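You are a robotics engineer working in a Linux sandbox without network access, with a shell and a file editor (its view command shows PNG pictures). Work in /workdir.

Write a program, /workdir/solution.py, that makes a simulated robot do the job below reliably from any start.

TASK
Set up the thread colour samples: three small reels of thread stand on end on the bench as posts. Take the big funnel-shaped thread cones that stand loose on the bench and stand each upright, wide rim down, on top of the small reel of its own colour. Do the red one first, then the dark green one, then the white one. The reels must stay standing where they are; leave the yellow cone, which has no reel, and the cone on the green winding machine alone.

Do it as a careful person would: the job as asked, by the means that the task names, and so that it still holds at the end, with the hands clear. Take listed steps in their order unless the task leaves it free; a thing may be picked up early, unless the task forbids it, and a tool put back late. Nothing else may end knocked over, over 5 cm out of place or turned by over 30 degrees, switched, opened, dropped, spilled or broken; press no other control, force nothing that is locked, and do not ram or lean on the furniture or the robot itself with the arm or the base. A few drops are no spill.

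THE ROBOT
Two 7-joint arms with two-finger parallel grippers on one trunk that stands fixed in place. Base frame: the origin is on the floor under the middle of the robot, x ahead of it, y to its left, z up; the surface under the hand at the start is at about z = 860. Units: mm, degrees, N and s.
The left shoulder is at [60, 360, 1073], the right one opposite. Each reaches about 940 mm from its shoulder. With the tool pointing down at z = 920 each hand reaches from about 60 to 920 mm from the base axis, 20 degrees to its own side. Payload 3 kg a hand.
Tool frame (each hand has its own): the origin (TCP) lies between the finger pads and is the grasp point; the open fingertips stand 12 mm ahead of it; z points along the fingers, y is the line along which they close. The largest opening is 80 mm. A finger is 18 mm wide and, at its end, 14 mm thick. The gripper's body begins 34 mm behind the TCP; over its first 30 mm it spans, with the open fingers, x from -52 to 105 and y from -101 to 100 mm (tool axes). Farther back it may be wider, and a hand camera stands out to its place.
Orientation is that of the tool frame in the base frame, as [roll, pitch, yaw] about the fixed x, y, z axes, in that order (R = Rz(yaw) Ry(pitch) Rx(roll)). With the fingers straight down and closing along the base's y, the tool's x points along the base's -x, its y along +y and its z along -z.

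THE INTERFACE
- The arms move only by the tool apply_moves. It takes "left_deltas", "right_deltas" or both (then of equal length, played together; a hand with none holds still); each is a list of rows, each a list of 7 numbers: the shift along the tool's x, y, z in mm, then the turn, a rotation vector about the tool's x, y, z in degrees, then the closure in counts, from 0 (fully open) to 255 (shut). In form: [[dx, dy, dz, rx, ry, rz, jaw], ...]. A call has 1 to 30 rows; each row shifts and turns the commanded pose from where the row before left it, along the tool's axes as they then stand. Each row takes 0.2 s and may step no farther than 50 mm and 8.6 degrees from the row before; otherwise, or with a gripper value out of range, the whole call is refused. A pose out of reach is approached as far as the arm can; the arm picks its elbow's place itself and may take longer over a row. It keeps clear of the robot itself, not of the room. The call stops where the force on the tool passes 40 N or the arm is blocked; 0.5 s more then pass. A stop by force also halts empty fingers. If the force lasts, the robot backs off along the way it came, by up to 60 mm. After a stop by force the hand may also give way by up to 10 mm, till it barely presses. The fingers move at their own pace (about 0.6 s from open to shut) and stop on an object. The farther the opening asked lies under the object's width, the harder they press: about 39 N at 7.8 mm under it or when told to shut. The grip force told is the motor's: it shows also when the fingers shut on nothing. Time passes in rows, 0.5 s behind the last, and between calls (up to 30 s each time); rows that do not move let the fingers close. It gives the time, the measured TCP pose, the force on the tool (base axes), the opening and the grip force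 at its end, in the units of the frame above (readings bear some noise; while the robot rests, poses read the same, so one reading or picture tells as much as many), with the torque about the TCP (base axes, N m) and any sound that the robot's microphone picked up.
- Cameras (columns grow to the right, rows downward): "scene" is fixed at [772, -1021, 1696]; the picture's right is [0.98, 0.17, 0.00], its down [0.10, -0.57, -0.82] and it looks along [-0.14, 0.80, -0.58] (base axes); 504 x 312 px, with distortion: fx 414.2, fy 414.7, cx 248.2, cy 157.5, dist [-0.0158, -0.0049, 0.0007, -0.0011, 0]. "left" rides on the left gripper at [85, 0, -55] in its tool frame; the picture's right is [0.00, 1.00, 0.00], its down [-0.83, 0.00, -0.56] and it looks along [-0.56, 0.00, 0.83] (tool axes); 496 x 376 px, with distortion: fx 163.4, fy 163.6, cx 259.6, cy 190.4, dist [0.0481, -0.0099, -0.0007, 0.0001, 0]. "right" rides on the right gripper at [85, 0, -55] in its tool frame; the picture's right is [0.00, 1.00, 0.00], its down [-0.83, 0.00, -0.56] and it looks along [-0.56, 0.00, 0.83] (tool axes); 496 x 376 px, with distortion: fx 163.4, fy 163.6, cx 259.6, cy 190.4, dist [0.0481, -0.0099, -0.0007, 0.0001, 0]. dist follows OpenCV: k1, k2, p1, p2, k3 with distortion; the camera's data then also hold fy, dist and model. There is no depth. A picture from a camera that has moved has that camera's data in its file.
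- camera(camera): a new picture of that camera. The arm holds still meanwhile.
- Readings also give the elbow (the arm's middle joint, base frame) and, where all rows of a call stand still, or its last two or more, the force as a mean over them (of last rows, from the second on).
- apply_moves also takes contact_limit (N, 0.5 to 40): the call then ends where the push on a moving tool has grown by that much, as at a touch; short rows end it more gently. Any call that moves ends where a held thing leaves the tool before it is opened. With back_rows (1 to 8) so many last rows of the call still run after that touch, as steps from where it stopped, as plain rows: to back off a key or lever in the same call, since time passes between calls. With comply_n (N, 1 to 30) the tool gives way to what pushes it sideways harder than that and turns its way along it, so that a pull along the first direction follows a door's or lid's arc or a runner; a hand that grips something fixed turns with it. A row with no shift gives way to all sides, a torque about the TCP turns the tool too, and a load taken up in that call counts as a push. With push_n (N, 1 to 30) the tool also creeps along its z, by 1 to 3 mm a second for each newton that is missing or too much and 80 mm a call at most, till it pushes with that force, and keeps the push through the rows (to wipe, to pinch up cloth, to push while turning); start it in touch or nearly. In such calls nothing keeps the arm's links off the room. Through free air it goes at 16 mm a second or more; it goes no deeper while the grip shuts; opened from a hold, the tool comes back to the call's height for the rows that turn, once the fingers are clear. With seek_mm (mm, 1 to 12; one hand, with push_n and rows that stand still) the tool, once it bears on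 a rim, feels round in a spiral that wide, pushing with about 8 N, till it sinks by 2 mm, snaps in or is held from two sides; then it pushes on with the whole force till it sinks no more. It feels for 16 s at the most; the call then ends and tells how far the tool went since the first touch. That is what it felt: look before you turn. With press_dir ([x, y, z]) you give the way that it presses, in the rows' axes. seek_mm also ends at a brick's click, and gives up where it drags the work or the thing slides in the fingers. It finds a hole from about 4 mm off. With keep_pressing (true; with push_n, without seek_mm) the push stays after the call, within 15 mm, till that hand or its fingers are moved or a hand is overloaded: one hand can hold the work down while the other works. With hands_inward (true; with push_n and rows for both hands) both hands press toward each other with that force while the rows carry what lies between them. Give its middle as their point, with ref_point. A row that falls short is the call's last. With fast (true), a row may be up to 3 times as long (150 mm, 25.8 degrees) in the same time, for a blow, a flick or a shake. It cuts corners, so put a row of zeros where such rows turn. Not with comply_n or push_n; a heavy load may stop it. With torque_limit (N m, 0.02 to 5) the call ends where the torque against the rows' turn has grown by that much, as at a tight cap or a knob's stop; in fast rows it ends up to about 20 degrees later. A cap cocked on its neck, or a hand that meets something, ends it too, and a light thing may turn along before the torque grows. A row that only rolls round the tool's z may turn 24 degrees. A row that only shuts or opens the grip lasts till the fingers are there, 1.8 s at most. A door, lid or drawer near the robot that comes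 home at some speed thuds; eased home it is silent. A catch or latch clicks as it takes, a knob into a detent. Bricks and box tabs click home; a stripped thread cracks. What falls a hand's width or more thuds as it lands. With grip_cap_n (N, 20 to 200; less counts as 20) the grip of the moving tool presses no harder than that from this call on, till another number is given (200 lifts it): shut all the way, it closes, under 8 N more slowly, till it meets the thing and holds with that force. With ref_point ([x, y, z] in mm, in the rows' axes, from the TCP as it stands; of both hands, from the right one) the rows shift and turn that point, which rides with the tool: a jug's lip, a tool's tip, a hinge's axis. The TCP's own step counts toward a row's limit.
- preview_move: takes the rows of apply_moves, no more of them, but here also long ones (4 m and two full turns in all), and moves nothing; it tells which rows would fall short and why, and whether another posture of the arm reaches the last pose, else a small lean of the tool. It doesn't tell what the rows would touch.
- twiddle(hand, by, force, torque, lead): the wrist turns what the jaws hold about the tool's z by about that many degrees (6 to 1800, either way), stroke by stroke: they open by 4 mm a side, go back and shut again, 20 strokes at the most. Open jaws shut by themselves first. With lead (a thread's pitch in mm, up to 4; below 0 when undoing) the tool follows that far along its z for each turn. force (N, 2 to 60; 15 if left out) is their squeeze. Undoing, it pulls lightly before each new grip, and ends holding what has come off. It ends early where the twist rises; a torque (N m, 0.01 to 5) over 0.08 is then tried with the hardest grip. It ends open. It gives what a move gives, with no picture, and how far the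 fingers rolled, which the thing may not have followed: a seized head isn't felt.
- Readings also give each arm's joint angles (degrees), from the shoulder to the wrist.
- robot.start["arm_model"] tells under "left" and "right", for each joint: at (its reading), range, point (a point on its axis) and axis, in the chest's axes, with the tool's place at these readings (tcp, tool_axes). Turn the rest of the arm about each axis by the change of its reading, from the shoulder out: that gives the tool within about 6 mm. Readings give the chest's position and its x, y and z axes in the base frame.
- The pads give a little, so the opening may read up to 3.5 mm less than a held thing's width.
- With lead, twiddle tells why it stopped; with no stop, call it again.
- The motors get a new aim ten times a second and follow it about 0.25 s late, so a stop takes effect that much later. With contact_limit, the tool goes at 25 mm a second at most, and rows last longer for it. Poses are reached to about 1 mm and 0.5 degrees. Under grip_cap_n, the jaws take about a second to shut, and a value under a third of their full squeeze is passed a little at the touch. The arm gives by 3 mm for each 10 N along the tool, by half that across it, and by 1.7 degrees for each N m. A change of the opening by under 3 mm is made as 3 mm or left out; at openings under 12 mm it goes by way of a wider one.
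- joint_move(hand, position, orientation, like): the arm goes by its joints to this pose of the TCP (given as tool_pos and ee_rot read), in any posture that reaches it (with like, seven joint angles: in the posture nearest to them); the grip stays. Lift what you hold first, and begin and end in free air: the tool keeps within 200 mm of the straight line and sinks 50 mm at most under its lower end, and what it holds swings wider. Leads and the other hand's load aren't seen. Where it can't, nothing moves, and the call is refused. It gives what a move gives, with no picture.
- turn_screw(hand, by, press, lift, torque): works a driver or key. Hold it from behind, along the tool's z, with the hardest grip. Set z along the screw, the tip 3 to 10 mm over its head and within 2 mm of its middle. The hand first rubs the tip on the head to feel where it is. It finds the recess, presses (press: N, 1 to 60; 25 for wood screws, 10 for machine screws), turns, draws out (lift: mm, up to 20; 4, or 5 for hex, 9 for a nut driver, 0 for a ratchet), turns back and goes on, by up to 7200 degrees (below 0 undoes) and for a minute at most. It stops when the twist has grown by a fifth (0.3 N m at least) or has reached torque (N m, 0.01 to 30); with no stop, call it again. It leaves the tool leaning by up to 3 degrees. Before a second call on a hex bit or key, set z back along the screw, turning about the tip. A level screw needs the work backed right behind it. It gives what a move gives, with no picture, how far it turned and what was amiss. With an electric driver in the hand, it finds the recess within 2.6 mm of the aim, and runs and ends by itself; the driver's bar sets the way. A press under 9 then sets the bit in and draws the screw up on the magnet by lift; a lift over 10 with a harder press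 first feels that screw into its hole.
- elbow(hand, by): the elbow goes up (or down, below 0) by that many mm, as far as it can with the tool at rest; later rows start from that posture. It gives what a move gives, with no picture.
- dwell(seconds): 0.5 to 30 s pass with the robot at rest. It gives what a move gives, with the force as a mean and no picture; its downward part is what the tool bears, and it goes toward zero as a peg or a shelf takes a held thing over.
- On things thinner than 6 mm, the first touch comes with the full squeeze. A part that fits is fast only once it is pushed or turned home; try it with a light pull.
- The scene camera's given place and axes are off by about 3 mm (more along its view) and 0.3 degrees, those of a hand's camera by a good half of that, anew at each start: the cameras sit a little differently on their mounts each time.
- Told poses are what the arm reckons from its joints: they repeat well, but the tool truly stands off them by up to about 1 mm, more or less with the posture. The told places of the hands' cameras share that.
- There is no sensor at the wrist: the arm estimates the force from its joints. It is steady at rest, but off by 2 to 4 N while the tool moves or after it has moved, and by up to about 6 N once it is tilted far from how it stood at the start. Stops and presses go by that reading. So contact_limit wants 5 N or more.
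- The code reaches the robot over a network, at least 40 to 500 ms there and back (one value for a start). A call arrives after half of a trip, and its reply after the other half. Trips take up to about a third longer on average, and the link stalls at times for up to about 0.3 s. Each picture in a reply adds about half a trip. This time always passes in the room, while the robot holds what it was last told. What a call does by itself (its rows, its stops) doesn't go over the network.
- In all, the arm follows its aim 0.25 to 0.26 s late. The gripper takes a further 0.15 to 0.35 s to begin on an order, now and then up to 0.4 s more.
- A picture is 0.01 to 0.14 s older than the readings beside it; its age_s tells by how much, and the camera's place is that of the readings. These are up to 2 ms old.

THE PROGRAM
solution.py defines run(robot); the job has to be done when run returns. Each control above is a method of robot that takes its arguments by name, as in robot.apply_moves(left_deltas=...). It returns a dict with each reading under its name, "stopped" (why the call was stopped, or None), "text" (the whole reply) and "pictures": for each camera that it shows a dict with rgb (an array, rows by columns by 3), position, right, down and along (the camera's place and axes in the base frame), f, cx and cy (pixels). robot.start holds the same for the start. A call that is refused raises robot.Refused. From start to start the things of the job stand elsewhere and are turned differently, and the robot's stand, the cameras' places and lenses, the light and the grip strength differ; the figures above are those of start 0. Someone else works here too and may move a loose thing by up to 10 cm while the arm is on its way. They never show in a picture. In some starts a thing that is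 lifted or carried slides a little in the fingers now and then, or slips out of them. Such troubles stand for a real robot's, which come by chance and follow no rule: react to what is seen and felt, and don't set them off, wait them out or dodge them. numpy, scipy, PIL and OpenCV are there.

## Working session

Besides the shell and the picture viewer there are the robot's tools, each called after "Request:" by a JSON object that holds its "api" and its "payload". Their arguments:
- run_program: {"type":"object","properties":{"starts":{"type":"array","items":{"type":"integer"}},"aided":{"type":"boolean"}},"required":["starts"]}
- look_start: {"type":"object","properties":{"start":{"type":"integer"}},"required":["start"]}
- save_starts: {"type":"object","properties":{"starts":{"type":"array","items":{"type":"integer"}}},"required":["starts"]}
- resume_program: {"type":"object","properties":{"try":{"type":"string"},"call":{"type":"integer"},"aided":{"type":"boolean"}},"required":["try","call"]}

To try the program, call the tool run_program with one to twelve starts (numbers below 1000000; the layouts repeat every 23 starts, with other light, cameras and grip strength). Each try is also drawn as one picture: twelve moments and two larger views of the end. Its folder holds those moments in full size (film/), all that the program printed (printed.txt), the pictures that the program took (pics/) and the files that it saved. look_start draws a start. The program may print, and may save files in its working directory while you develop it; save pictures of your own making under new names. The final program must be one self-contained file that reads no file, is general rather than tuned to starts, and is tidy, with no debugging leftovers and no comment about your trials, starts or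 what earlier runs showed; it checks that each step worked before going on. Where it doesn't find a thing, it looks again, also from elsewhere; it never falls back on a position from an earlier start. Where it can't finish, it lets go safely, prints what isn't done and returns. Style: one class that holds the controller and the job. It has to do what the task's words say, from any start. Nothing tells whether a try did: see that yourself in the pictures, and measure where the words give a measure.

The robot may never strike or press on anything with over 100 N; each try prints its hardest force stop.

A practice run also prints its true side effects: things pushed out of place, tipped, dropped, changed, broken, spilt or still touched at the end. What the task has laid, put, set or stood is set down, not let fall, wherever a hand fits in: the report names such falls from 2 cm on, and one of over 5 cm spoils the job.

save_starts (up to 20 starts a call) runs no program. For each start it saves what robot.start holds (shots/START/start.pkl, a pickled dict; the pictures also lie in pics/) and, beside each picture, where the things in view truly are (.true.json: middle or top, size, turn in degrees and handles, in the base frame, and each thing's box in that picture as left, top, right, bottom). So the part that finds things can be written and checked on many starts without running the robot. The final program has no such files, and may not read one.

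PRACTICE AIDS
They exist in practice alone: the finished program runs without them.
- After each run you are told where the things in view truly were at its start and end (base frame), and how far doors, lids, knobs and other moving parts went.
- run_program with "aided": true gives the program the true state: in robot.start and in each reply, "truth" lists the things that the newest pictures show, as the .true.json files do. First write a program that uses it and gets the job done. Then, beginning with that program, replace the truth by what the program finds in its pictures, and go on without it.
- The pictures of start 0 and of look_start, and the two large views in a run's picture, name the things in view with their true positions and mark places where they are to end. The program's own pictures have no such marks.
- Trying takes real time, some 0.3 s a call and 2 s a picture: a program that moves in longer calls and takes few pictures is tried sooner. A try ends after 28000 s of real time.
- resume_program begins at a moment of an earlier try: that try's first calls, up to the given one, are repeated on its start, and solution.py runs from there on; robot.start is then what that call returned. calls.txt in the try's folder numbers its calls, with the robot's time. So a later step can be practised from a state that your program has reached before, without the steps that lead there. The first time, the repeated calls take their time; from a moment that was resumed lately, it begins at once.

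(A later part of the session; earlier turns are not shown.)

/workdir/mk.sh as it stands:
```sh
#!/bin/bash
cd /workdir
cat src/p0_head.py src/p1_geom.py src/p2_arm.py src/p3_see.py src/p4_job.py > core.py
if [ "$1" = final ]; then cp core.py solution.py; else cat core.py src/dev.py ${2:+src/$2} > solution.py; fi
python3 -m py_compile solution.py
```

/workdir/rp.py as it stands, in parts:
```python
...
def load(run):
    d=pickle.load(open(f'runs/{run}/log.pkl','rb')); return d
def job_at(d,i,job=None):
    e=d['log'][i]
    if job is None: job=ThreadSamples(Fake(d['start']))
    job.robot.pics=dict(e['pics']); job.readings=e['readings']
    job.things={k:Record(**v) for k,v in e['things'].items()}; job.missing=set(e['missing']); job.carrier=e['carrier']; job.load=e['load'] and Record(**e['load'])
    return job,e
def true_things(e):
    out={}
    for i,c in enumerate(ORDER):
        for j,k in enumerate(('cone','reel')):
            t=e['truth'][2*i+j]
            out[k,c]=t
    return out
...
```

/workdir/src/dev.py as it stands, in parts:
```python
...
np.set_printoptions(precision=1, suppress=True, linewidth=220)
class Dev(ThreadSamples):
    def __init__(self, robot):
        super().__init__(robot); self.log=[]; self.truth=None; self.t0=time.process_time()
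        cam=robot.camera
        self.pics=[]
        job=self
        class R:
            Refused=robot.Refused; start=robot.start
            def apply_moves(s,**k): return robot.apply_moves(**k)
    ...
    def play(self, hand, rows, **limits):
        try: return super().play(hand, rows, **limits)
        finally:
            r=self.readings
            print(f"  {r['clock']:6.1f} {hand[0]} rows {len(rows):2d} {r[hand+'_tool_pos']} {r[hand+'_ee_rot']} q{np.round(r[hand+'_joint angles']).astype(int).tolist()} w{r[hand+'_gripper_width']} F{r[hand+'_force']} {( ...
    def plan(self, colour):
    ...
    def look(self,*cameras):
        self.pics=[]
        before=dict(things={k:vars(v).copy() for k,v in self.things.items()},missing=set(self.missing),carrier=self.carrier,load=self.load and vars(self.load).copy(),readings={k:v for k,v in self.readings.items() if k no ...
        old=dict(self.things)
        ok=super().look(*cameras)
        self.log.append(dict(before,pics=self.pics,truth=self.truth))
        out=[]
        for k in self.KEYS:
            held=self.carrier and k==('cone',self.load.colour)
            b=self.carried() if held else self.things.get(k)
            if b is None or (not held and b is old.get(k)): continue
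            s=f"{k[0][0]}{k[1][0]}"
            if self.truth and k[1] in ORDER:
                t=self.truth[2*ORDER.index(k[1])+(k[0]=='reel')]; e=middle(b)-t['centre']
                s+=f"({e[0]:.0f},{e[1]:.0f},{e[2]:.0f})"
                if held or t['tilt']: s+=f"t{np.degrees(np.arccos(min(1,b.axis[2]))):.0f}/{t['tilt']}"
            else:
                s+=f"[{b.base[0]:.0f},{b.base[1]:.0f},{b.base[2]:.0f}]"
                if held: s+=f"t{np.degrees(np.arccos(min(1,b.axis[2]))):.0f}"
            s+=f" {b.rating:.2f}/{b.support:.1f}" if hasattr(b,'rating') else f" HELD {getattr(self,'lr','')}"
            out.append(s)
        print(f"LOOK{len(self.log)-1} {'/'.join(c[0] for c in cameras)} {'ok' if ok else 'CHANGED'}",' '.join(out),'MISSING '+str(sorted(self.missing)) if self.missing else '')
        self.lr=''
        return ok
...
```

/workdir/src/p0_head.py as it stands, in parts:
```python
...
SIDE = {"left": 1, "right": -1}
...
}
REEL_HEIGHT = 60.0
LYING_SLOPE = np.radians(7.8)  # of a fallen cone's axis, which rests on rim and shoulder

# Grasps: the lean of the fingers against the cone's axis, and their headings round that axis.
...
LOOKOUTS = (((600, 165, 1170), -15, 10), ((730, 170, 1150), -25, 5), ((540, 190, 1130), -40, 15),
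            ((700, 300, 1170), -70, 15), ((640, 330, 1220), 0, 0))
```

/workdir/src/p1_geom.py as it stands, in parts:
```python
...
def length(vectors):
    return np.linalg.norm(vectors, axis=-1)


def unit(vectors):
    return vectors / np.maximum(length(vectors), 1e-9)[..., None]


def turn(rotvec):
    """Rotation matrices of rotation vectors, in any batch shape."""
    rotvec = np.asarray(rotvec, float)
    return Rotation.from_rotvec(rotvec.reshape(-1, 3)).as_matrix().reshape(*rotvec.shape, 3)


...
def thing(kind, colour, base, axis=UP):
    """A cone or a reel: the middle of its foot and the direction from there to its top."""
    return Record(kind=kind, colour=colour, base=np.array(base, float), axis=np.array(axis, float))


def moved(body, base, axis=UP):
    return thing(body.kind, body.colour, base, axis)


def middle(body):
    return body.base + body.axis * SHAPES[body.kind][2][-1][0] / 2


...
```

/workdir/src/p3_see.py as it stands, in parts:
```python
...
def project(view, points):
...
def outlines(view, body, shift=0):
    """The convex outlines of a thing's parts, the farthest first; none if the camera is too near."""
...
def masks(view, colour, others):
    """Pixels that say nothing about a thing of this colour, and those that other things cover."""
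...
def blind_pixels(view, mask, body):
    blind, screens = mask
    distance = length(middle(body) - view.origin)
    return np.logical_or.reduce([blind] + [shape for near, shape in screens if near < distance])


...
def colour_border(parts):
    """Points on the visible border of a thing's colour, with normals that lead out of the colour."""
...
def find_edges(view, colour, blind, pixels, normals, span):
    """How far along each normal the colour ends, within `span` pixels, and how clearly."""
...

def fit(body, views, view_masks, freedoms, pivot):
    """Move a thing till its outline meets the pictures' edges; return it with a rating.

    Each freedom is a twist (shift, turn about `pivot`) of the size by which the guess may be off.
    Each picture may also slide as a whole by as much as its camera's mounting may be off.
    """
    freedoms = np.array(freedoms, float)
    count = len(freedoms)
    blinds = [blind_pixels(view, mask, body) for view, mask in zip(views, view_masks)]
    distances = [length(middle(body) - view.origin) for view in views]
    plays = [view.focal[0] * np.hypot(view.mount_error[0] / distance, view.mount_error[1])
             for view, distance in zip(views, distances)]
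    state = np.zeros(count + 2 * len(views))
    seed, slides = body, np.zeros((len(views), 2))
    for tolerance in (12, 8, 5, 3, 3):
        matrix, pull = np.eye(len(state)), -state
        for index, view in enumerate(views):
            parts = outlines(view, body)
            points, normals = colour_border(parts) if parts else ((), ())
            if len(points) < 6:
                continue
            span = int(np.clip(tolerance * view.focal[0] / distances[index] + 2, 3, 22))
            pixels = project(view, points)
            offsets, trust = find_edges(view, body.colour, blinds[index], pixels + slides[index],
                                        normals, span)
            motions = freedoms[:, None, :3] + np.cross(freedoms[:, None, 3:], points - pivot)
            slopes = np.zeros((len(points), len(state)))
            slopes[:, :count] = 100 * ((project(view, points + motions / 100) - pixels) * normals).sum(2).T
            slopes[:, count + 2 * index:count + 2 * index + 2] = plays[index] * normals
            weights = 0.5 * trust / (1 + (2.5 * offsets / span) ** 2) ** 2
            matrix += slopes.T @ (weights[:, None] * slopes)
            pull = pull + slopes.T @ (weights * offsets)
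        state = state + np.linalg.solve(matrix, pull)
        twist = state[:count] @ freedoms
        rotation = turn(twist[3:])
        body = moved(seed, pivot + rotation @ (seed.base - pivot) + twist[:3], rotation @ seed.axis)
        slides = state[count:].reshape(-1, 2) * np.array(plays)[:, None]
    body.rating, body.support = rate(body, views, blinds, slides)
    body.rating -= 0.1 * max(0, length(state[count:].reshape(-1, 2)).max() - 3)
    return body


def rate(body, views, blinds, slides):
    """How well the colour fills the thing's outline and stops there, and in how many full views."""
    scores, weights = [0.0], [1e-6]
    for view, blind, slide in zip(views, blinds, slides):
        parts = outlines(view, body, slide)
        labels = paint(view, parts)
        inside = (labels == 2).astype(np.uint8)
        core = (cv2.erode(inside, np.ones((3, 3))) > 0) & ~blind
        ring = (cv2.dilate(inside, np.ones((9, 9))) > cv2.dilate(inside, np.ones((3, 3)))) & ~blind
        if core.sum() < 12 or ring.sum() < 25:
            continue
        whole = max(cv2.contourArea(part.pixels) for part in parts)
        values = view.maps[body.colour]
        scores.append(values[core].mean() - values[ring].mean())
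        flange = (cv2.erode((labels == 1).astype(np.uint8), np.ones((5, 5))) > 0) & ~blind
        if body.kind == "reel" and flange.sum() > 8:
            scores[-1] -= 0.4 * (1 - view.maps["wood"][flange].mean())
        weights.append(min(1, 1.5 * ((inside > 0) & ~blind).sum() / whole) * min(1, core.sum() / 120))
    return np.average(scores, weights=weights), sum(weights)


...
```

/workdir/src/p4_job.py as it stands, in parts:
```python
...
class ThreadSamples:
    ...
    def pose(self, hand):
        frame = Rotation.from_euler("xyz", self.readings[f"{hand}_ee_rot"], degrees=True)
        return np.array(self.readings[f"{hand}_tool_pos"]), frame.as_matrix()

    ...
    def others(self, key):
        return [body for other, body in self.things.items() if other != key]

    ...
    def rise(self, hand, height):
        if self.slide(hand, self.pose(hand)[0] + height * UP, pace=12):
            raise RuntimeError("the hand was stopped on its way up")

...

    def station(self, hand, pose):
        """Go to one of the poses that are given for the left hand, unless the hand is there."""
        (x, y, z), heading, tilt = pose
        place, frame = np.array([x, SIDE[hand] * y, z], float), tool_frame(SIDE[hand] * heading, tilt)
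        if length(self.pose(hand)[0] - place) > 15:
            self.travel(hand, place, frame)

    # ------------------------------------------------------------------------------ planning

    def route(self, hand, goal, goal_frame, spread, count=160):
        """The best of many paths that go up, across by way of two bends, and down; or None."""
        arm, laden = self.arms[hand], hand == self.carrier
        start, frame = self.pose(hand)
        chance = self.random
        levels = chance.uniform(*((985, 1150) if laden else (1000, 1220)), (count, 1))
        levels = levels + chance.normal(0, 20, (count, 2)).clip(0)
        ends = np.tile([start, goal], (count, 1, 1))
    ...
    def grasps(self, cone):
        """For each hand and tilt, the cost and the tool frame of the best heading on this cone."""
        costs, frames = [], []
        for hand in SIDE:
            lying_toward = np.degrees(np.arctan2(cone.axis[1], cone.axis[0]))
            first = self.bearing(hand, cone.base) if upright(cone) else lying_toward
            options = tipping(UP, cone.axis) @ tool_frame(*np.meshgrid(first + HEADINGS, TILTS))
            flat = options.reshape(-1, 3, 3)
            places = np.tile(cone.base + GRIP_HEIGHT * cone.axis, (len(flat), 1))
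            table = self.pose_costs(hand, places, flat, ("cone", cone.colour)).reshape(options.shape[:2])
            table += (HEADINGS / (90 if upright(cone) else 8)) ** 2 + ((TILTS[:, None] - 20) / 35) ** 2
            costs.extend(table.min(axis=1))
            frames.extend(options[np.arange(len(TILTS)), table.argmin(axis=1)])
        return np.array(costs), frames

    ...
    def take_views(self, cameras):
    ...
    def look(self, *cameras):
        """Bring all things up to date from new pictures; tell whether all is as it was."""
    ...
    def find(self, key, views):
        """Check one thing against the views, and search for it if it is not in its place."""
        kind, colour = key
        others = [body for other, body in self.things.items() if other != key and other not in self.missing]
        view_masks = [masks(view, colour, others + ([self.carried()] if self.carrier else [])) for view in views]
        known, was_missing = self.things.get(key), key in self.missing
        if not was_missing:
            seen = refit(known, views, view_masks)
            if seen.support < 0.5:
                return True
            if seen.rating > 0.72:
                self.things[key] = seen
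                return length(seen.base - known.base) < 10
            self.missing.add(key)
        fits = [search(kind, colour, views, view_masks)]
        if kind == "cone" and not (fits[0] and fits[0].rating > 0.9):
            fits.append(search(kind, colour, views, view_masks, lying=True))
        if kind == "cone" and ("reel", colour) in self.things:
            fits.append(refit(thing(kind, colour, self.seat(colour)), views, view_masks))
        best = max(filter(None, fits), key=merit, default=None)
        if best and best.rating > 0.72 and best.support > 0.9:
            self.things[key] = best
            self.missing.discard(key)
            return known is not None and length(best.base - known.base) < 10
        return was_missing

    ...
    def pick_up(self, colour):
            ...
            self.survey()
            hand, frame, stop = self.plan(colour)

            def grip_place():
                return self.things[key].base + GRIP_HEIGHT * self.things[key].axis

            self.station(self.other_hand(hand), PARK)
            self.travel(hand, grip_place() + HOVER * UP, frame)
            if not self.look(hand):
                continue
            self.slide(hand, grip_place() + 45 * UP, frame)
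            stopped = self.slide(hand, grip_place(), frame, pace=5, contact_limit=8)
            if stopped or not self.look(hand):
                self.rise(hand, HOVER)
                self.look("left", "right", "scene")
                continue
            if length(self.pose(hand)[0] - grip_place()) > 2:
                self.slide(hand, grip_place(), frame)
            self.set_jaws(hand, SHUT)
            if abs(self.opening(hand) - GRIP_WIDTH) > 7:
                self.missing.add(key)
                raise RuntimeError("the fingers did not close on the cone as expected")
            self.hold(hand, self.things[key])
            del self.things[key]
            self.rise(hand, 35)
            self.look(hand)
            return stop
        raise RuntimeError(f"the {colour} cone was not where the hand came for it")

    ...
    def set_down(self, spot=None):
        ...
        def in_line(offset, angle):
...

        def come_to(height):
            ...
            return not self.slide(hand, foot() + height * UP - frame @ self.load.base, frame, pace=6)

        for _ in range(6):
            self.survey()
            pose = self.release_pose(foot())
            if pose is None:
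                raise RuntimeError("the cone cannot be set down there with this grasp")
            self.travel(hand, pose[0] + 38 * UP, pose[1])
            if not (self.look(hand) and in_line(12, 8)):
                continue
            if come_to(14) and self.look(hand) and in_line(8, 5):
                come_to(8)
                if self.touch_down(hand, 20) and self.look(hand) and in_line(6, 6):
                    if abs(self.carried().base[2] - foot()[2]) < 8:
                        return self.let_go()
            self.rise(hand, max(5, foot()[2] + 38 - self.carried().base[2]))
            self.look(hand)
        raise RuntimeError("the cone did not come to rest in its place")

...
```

View /workdir/v/a.png

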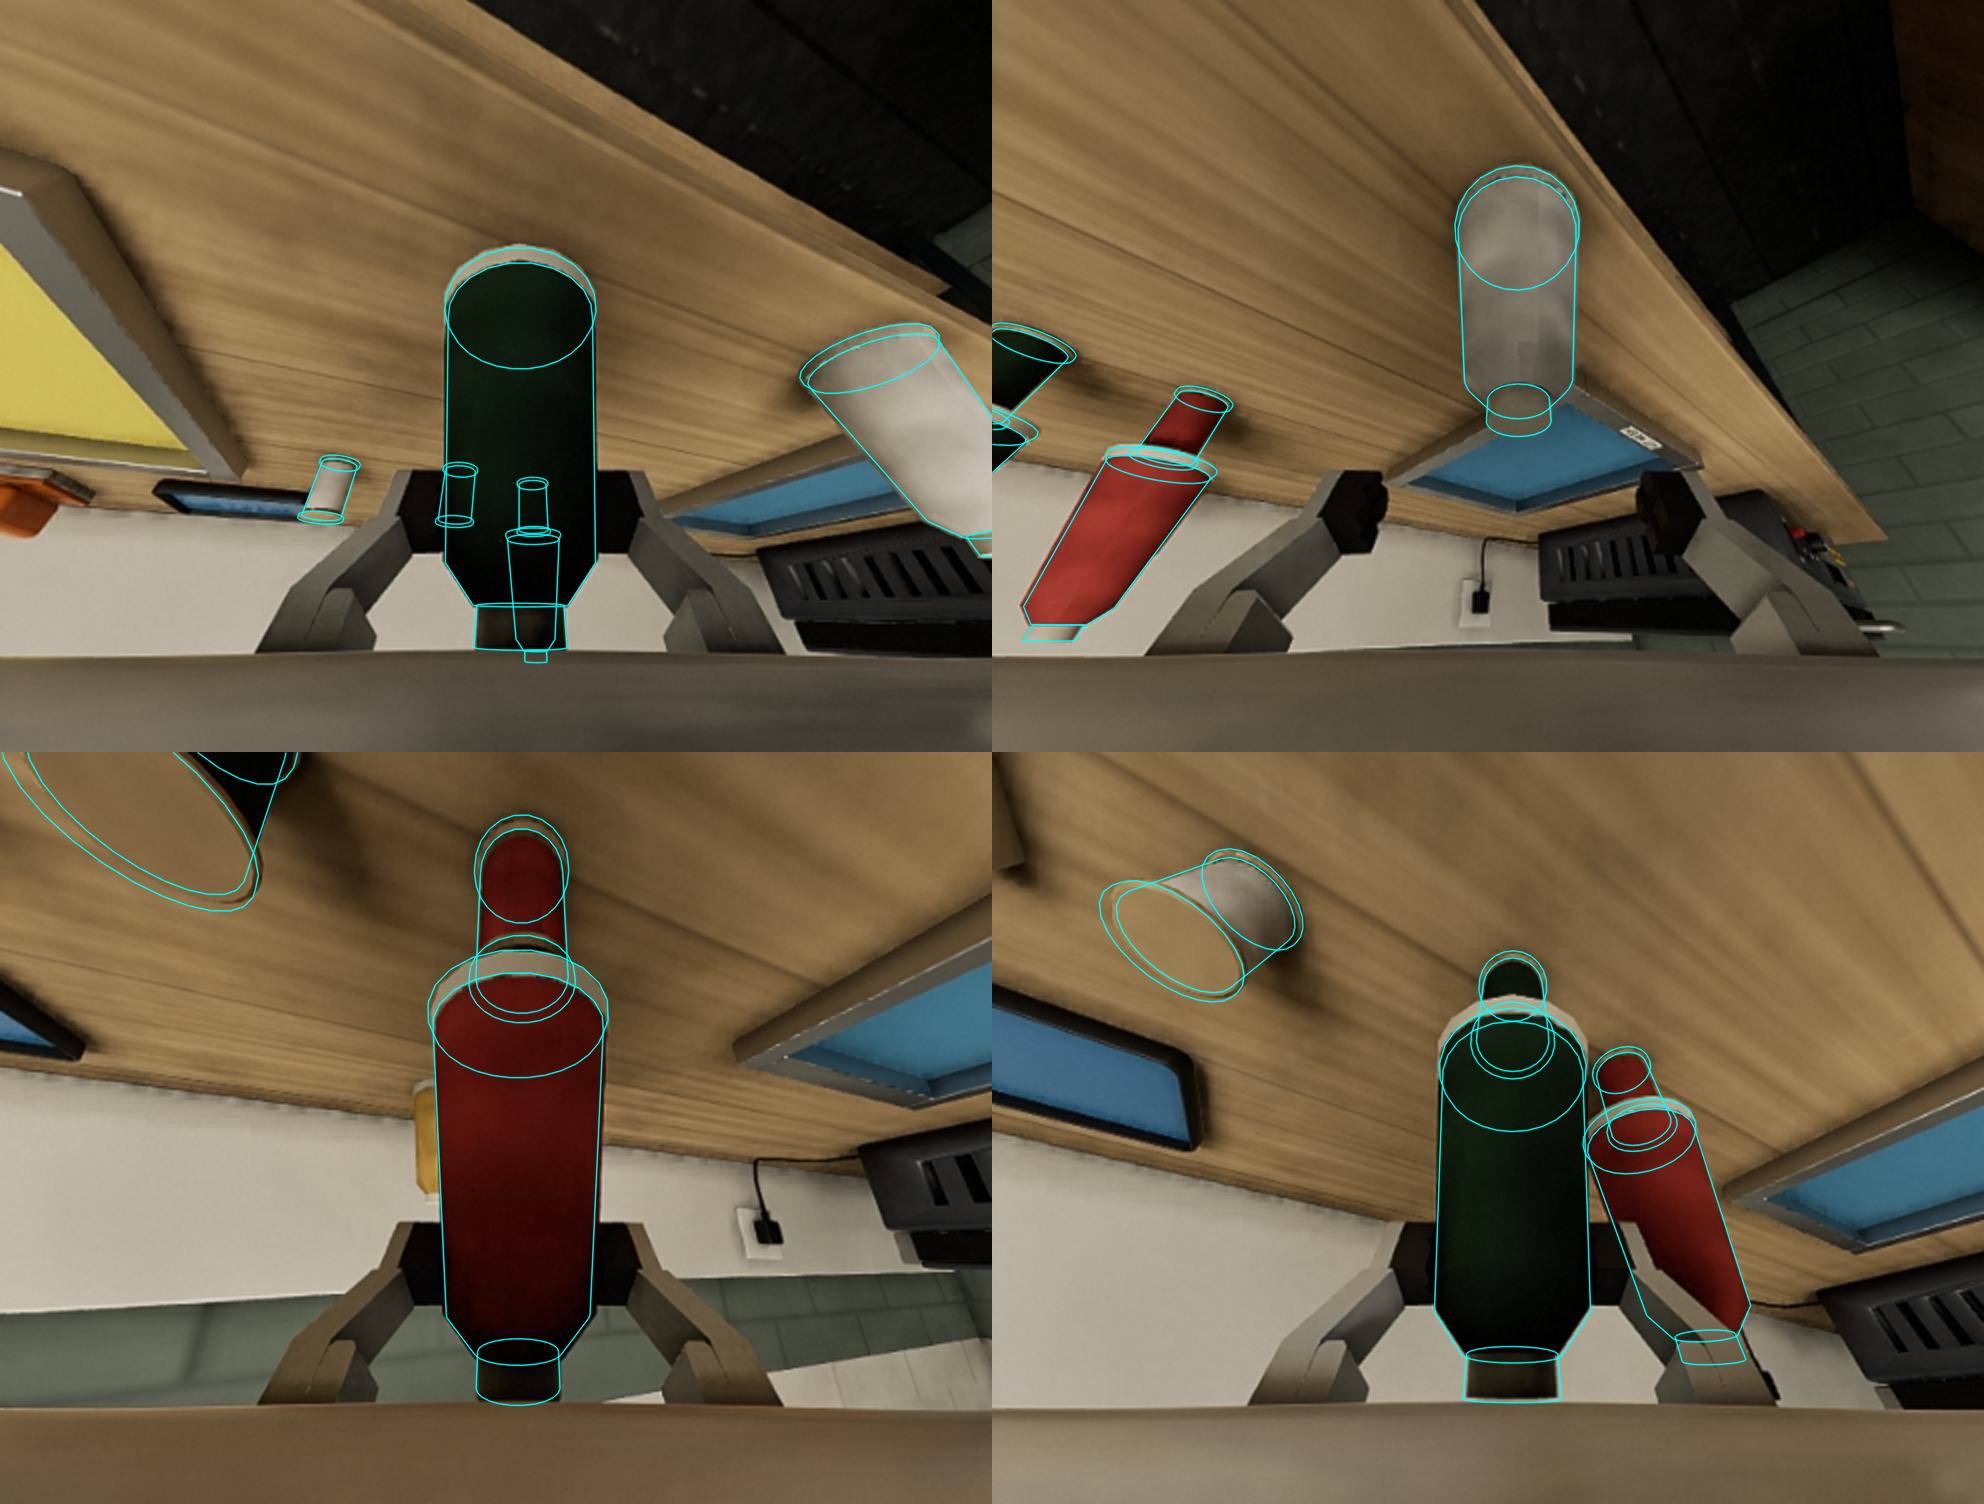

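```bash
cd /workdir && python3 - <<'EOF'
import re
p='src/p3_see.py'; s=open(p).read()
old=s[s.index('def fit(body, views'):s.index('def rate(body')]
new='''def fit(body, views, view_masks, freedoms, pivot):
    """Move a thing till its outline meets the pictures' edges; return it, rated, with its spread.

    Each freedom is a twist (shift, turn about `pivot`) of the size by which the guess may be off.
    Each picture may also slide as a whole by as much as its camera's mounting may be off, and its
    colours may bleed over their borders.
    """
    freedoms = np.array(freedoms, float)
    count = len(freedoms)
    blinds = [blind_pixels(view, mask, body) for view, mask in zip(views, view_masks)]
    distances = [length(middle(body) - view.origin) for view in views]
    plays = [[view.focal[0] * np.hypot(view.mount_error[0] / distance, view.mount_error[1])] * 2 + [BLEED]
             for view, distance in zip(views, distances)]
    state = np.zeros(count + 3 * len(views))
    seed, flaws = body, np.zeros((len(views), 3))
    for tolerance in (12, 8, 5, 3, 3):
        matrix, pull = np.eye(len(state)), -state
        for index, view in enumerate(views):
            parts = outlines(view, body)
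            points, normals = colour_border(parts) if parts else ((), ())
            if len(points) < 6:
                continue
            span = int(np.clip(tolerance * view.focal[0] / distances[index] + 2, 3, 22))
            pixels = project(view, points)
            expected = pixels + flaws[index, :2] + flaws[index, 2] * normals
            offsets, trust = find_edges(view, body.colour, blinds[index], expected, normals, span)
            motions = freedoms[:, None, :3] + np.cross(freedoms[:, None, 3:], points - pivot)
            slopes = np.zeros((len(points), len(state)))
            slopes[:, :count] = 100 * ((project(view, points + motions / 100) - pixels) * normals).sum(2).T
            slopes[:, count + 3 * index:][:, :3] = plays[index] * np.insert(normals, 2, 1, axis=1)
            weights = 0.5 * trust / (1 + (2.5 * offsets / span) ** 2) ** 2
            matrix += slopes.T @ (weights[:, None] * slopes)
            pull = pull + slopes.T @ (weights * offsets)
        state = state + np.linalg.solve(matrix, pull)
        twist = state[:count] @ freedoms
        rotation = turn(twist[3:])
        body = moved(seed, pivot + rotation @ (seed.base - pivot) + twist[:3], rotation @ seed.axis)
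        flaws = state[count:].reshape(-1, 3) * plays
    body.spread = freedoms[:, :2].T @ np.linalg.inv(matrix)[:count, :count] @ freedoms[:, :2]
    body.rating, body.support = rate(body, views, blinds, flaws[:, :2])
    body.rating -= 0.1 * max(0, length(state[count:].reshape(-1, 3)).max() - 3)
    return body


def fuse(known, seen):
    """Weigh a new sighting against what was known, unless it shows that the thing has moved."""
    prior = known.spread + 0.5 * np.eye(2)
    change = (middle(seen) - middle(known))[:2]
    weight = np.linalg.inv(prior + seen.spread)
    if change @ weight @ change > 25:
        return seen
    gain = prior @ weight
    body = moved(known, known.base, unit(known.axis + (seen.axis - known.axis) * np.trace(gain) / 2))
    body.base += middle(known) - middle(body) + np.r_[gain @ change, 0]
    body.spread = prior - gain @ prior
    return body


'''
s=s.replace(old,new)
open(p,'w').write(s)

p='src/p1_geom.py'; s=open(p).read()
s=s.replace('''    """A cone or a reel: the middle of its foot and the direction from there to its top."""
    return Record(kind=kind, colour=colour, base=np.array(base, float), axis=np.array(axis, float))''','''    """A cone or a reel: the middle of its foot, the way to its top, and its place's covariance."""
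    return Record(kind=kind, colour=colour, base=np.array(base, float), axis=np.array(axis, float),
                  spread=9 * np.eye(2))''')
open(p,'w').write(s)

p='src/p0_head.py'; s=open(p).read()
s=s.replace('''REEL_HEIGHT = 60.0
''','''REEL_HEIGHT = 60.0
BLEED = 0.7  # pixels by which a colour may reach over its border
''')
open(p,'w').write(s)

p='src/p4_job.py'; s=open(p).read()
s=s.replace('''                self.things[key] = seen
                return length(seen.base - known.base) < 10
''','''                self.things[key] = fuse(known, seen)
                return length(self.things[key].base - known.base) < 10
''')
s=s.replace('''    # ------------------------------------------------------------------------------ planning
''','''    def stand_back(self, pose):
        """Take the empty hands to a lookout, first the one that is farther across."""
        for hand in sorted(SIDE, key=lambda hand: SIDE[hand] * self.pose(hand)[0][1]):
            try:
                if hand != self.carrier:
                    self.station(hand, pose)
            except RuntimeError as error:
                print(f"Looking from where the hand is: {error}.")

    # ------------------------------------------------------------------------------ planning
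''')
s=s.replace('''            for hand in SIDE:
                if lookout and hand != self.carrier:
                    try:
                        self.station(hand, lookout)
                    except RuntimeError as error:
                        print(f"Looking from where the hand is: {error}.")
''','''            if lookout:
                self.stand_back(lookout)
''')
s=s.replace('''            for hand in SIDE:
                try:
                    self.station(hand, LOOKOUTS[0])
                except RuntimeError as error:
                    print(f"While withdrawing: {error}.")
''','''            self.stand_back(LOOKOUTS[0])
''')
s=s.replace('''            self.rise(hand, 35)
            self.look(hand)
''','''            self.look(hand)
            self.rise(hand, 35)
            self.look(hand)
''')
s=s.replace('''            if not (self.look(hand) and in_line(12, 8)):''','''            if not (self.look(hand, "scene") and in_line(12, 8)):''')
s=s.replace('''if come_to(14) and self.look(hand) and''','''if come_to(14) and self.look(hand, "scene") and''')
open(p,'w').write(s)

p='src/dev.py'; s=open(p).read()
s=s.replace('''            s+=f" {b.rating:.2f}/{b.support:.1f}" if hasattr(b,'rating') else f" HELD {getattr(self,'lr','')}"
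''','''            s+=f" HELD {getattr(self,'lr','')}" if held else f" {RATED.get(k,'')}"
''')
s=s.replace('''class Dev(''','''RATED={}
_refit=refit
def refit(body,views,view_masks):
    b=_refit(body,views,view_masks); k=body.kind,body.colour
    if k not in RATED: RATED[k]=f"{b.rating:.2f}/{b.support:.1f}"
    return b
class Dev(''')
s=s.replace("        old=dict(self.things)\n","        old=dict(self.things); RATED.clear()\n")
s=s.replace("(r['stopped'] or '')[:110]","(r['stopped'] or '')[:75]")
open(p,'w').write(s)
EOF
./mk.sh && python3 - <<'EOF'
from rp import *
d=load('004_start0')
job=None
for i in (1,2,8,9,26,27,28):
    job,e=job_at(d,i,job)
    views=job.take_views([e['pics'][0][0]])
    T=true_things(e)
    out=[]
    for k,b in job.things.items():
        if k not in T: continue
        vm=[masks(v,k[1],job.others(k)) for v in views]
        s=refit(b,views,vm)
        if s.support>0.5: out.append(f"{k[0][0]}{k[1][0]} {np.round(middle(s)-T[k]['centre'])[:2]} sd {np.round(np.sqrt(np.linalg.eigvalsh(s.spread)),1)}")
    print(i,out)
EOF
```

```text
1 ['cr [1. 0.] sd [1.  1.2]', 'rr [2. 0.] sd [1.7 4.4]', 'rg [-0.  1.] sd [1.  3.5]']
2 ['cr [1. 1.] sd [0.9 1. ]', 'rr [ 5. -0.] sd [1.6 6.9]', 'rg [ 2. -1.] sd [1.  5.6]']
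8 ['cg [-0. -0.] sd [1.  1.5]', 'cw [ 0. -0.] sd [0.8 2.9]', 'rr [4. 1.] sd [2.4 7.6]', 'rg [3. 0.] sd [2.2 5.9]', 'rw [-0. -0.] sd [1.9 5.8]', 'cr [5. 2.] sd [ 2.  11.2]']
9 ['cg [-1. -0.] sd [1.  1.5]', 'cw [ 0. -1.] sd [0.9 2.9]', 'rr [7. 2.] sd [2.5 7.6]', 'rg [3. 0.] sd [2.3 6. ]', 'rw [ 2. -1.] sd [1.9 6.2]', 'cr [-4. -3.] sd [ 2.  13.7]']
26 ['cw [-0. -0.] sd [0.9 1.4]', 'rr [ 3. -1.] sd [1.2 4.6]', 'rg [ 1. -1.] sd [1.1 3.7]', 'cr [-5. -1.] sd [0.9 8.7]']
27 ['cw [ 0. -0.] sd [0.9 1.4]', 'rr [ 5. -1.] sd [1.2 4.7]', 'rg [ 2. -1.] sd [1.1 3.8]', 'cr [-17.   0.] sd [ 0.9 10. ]']
28 ['cw [-2. -2.] sd [0.8 1.7]', 'rr [ 4. -1.] sd [1.1 5.9]', 'cr [-10.  -1.] sd [0.9 8.7]']
```

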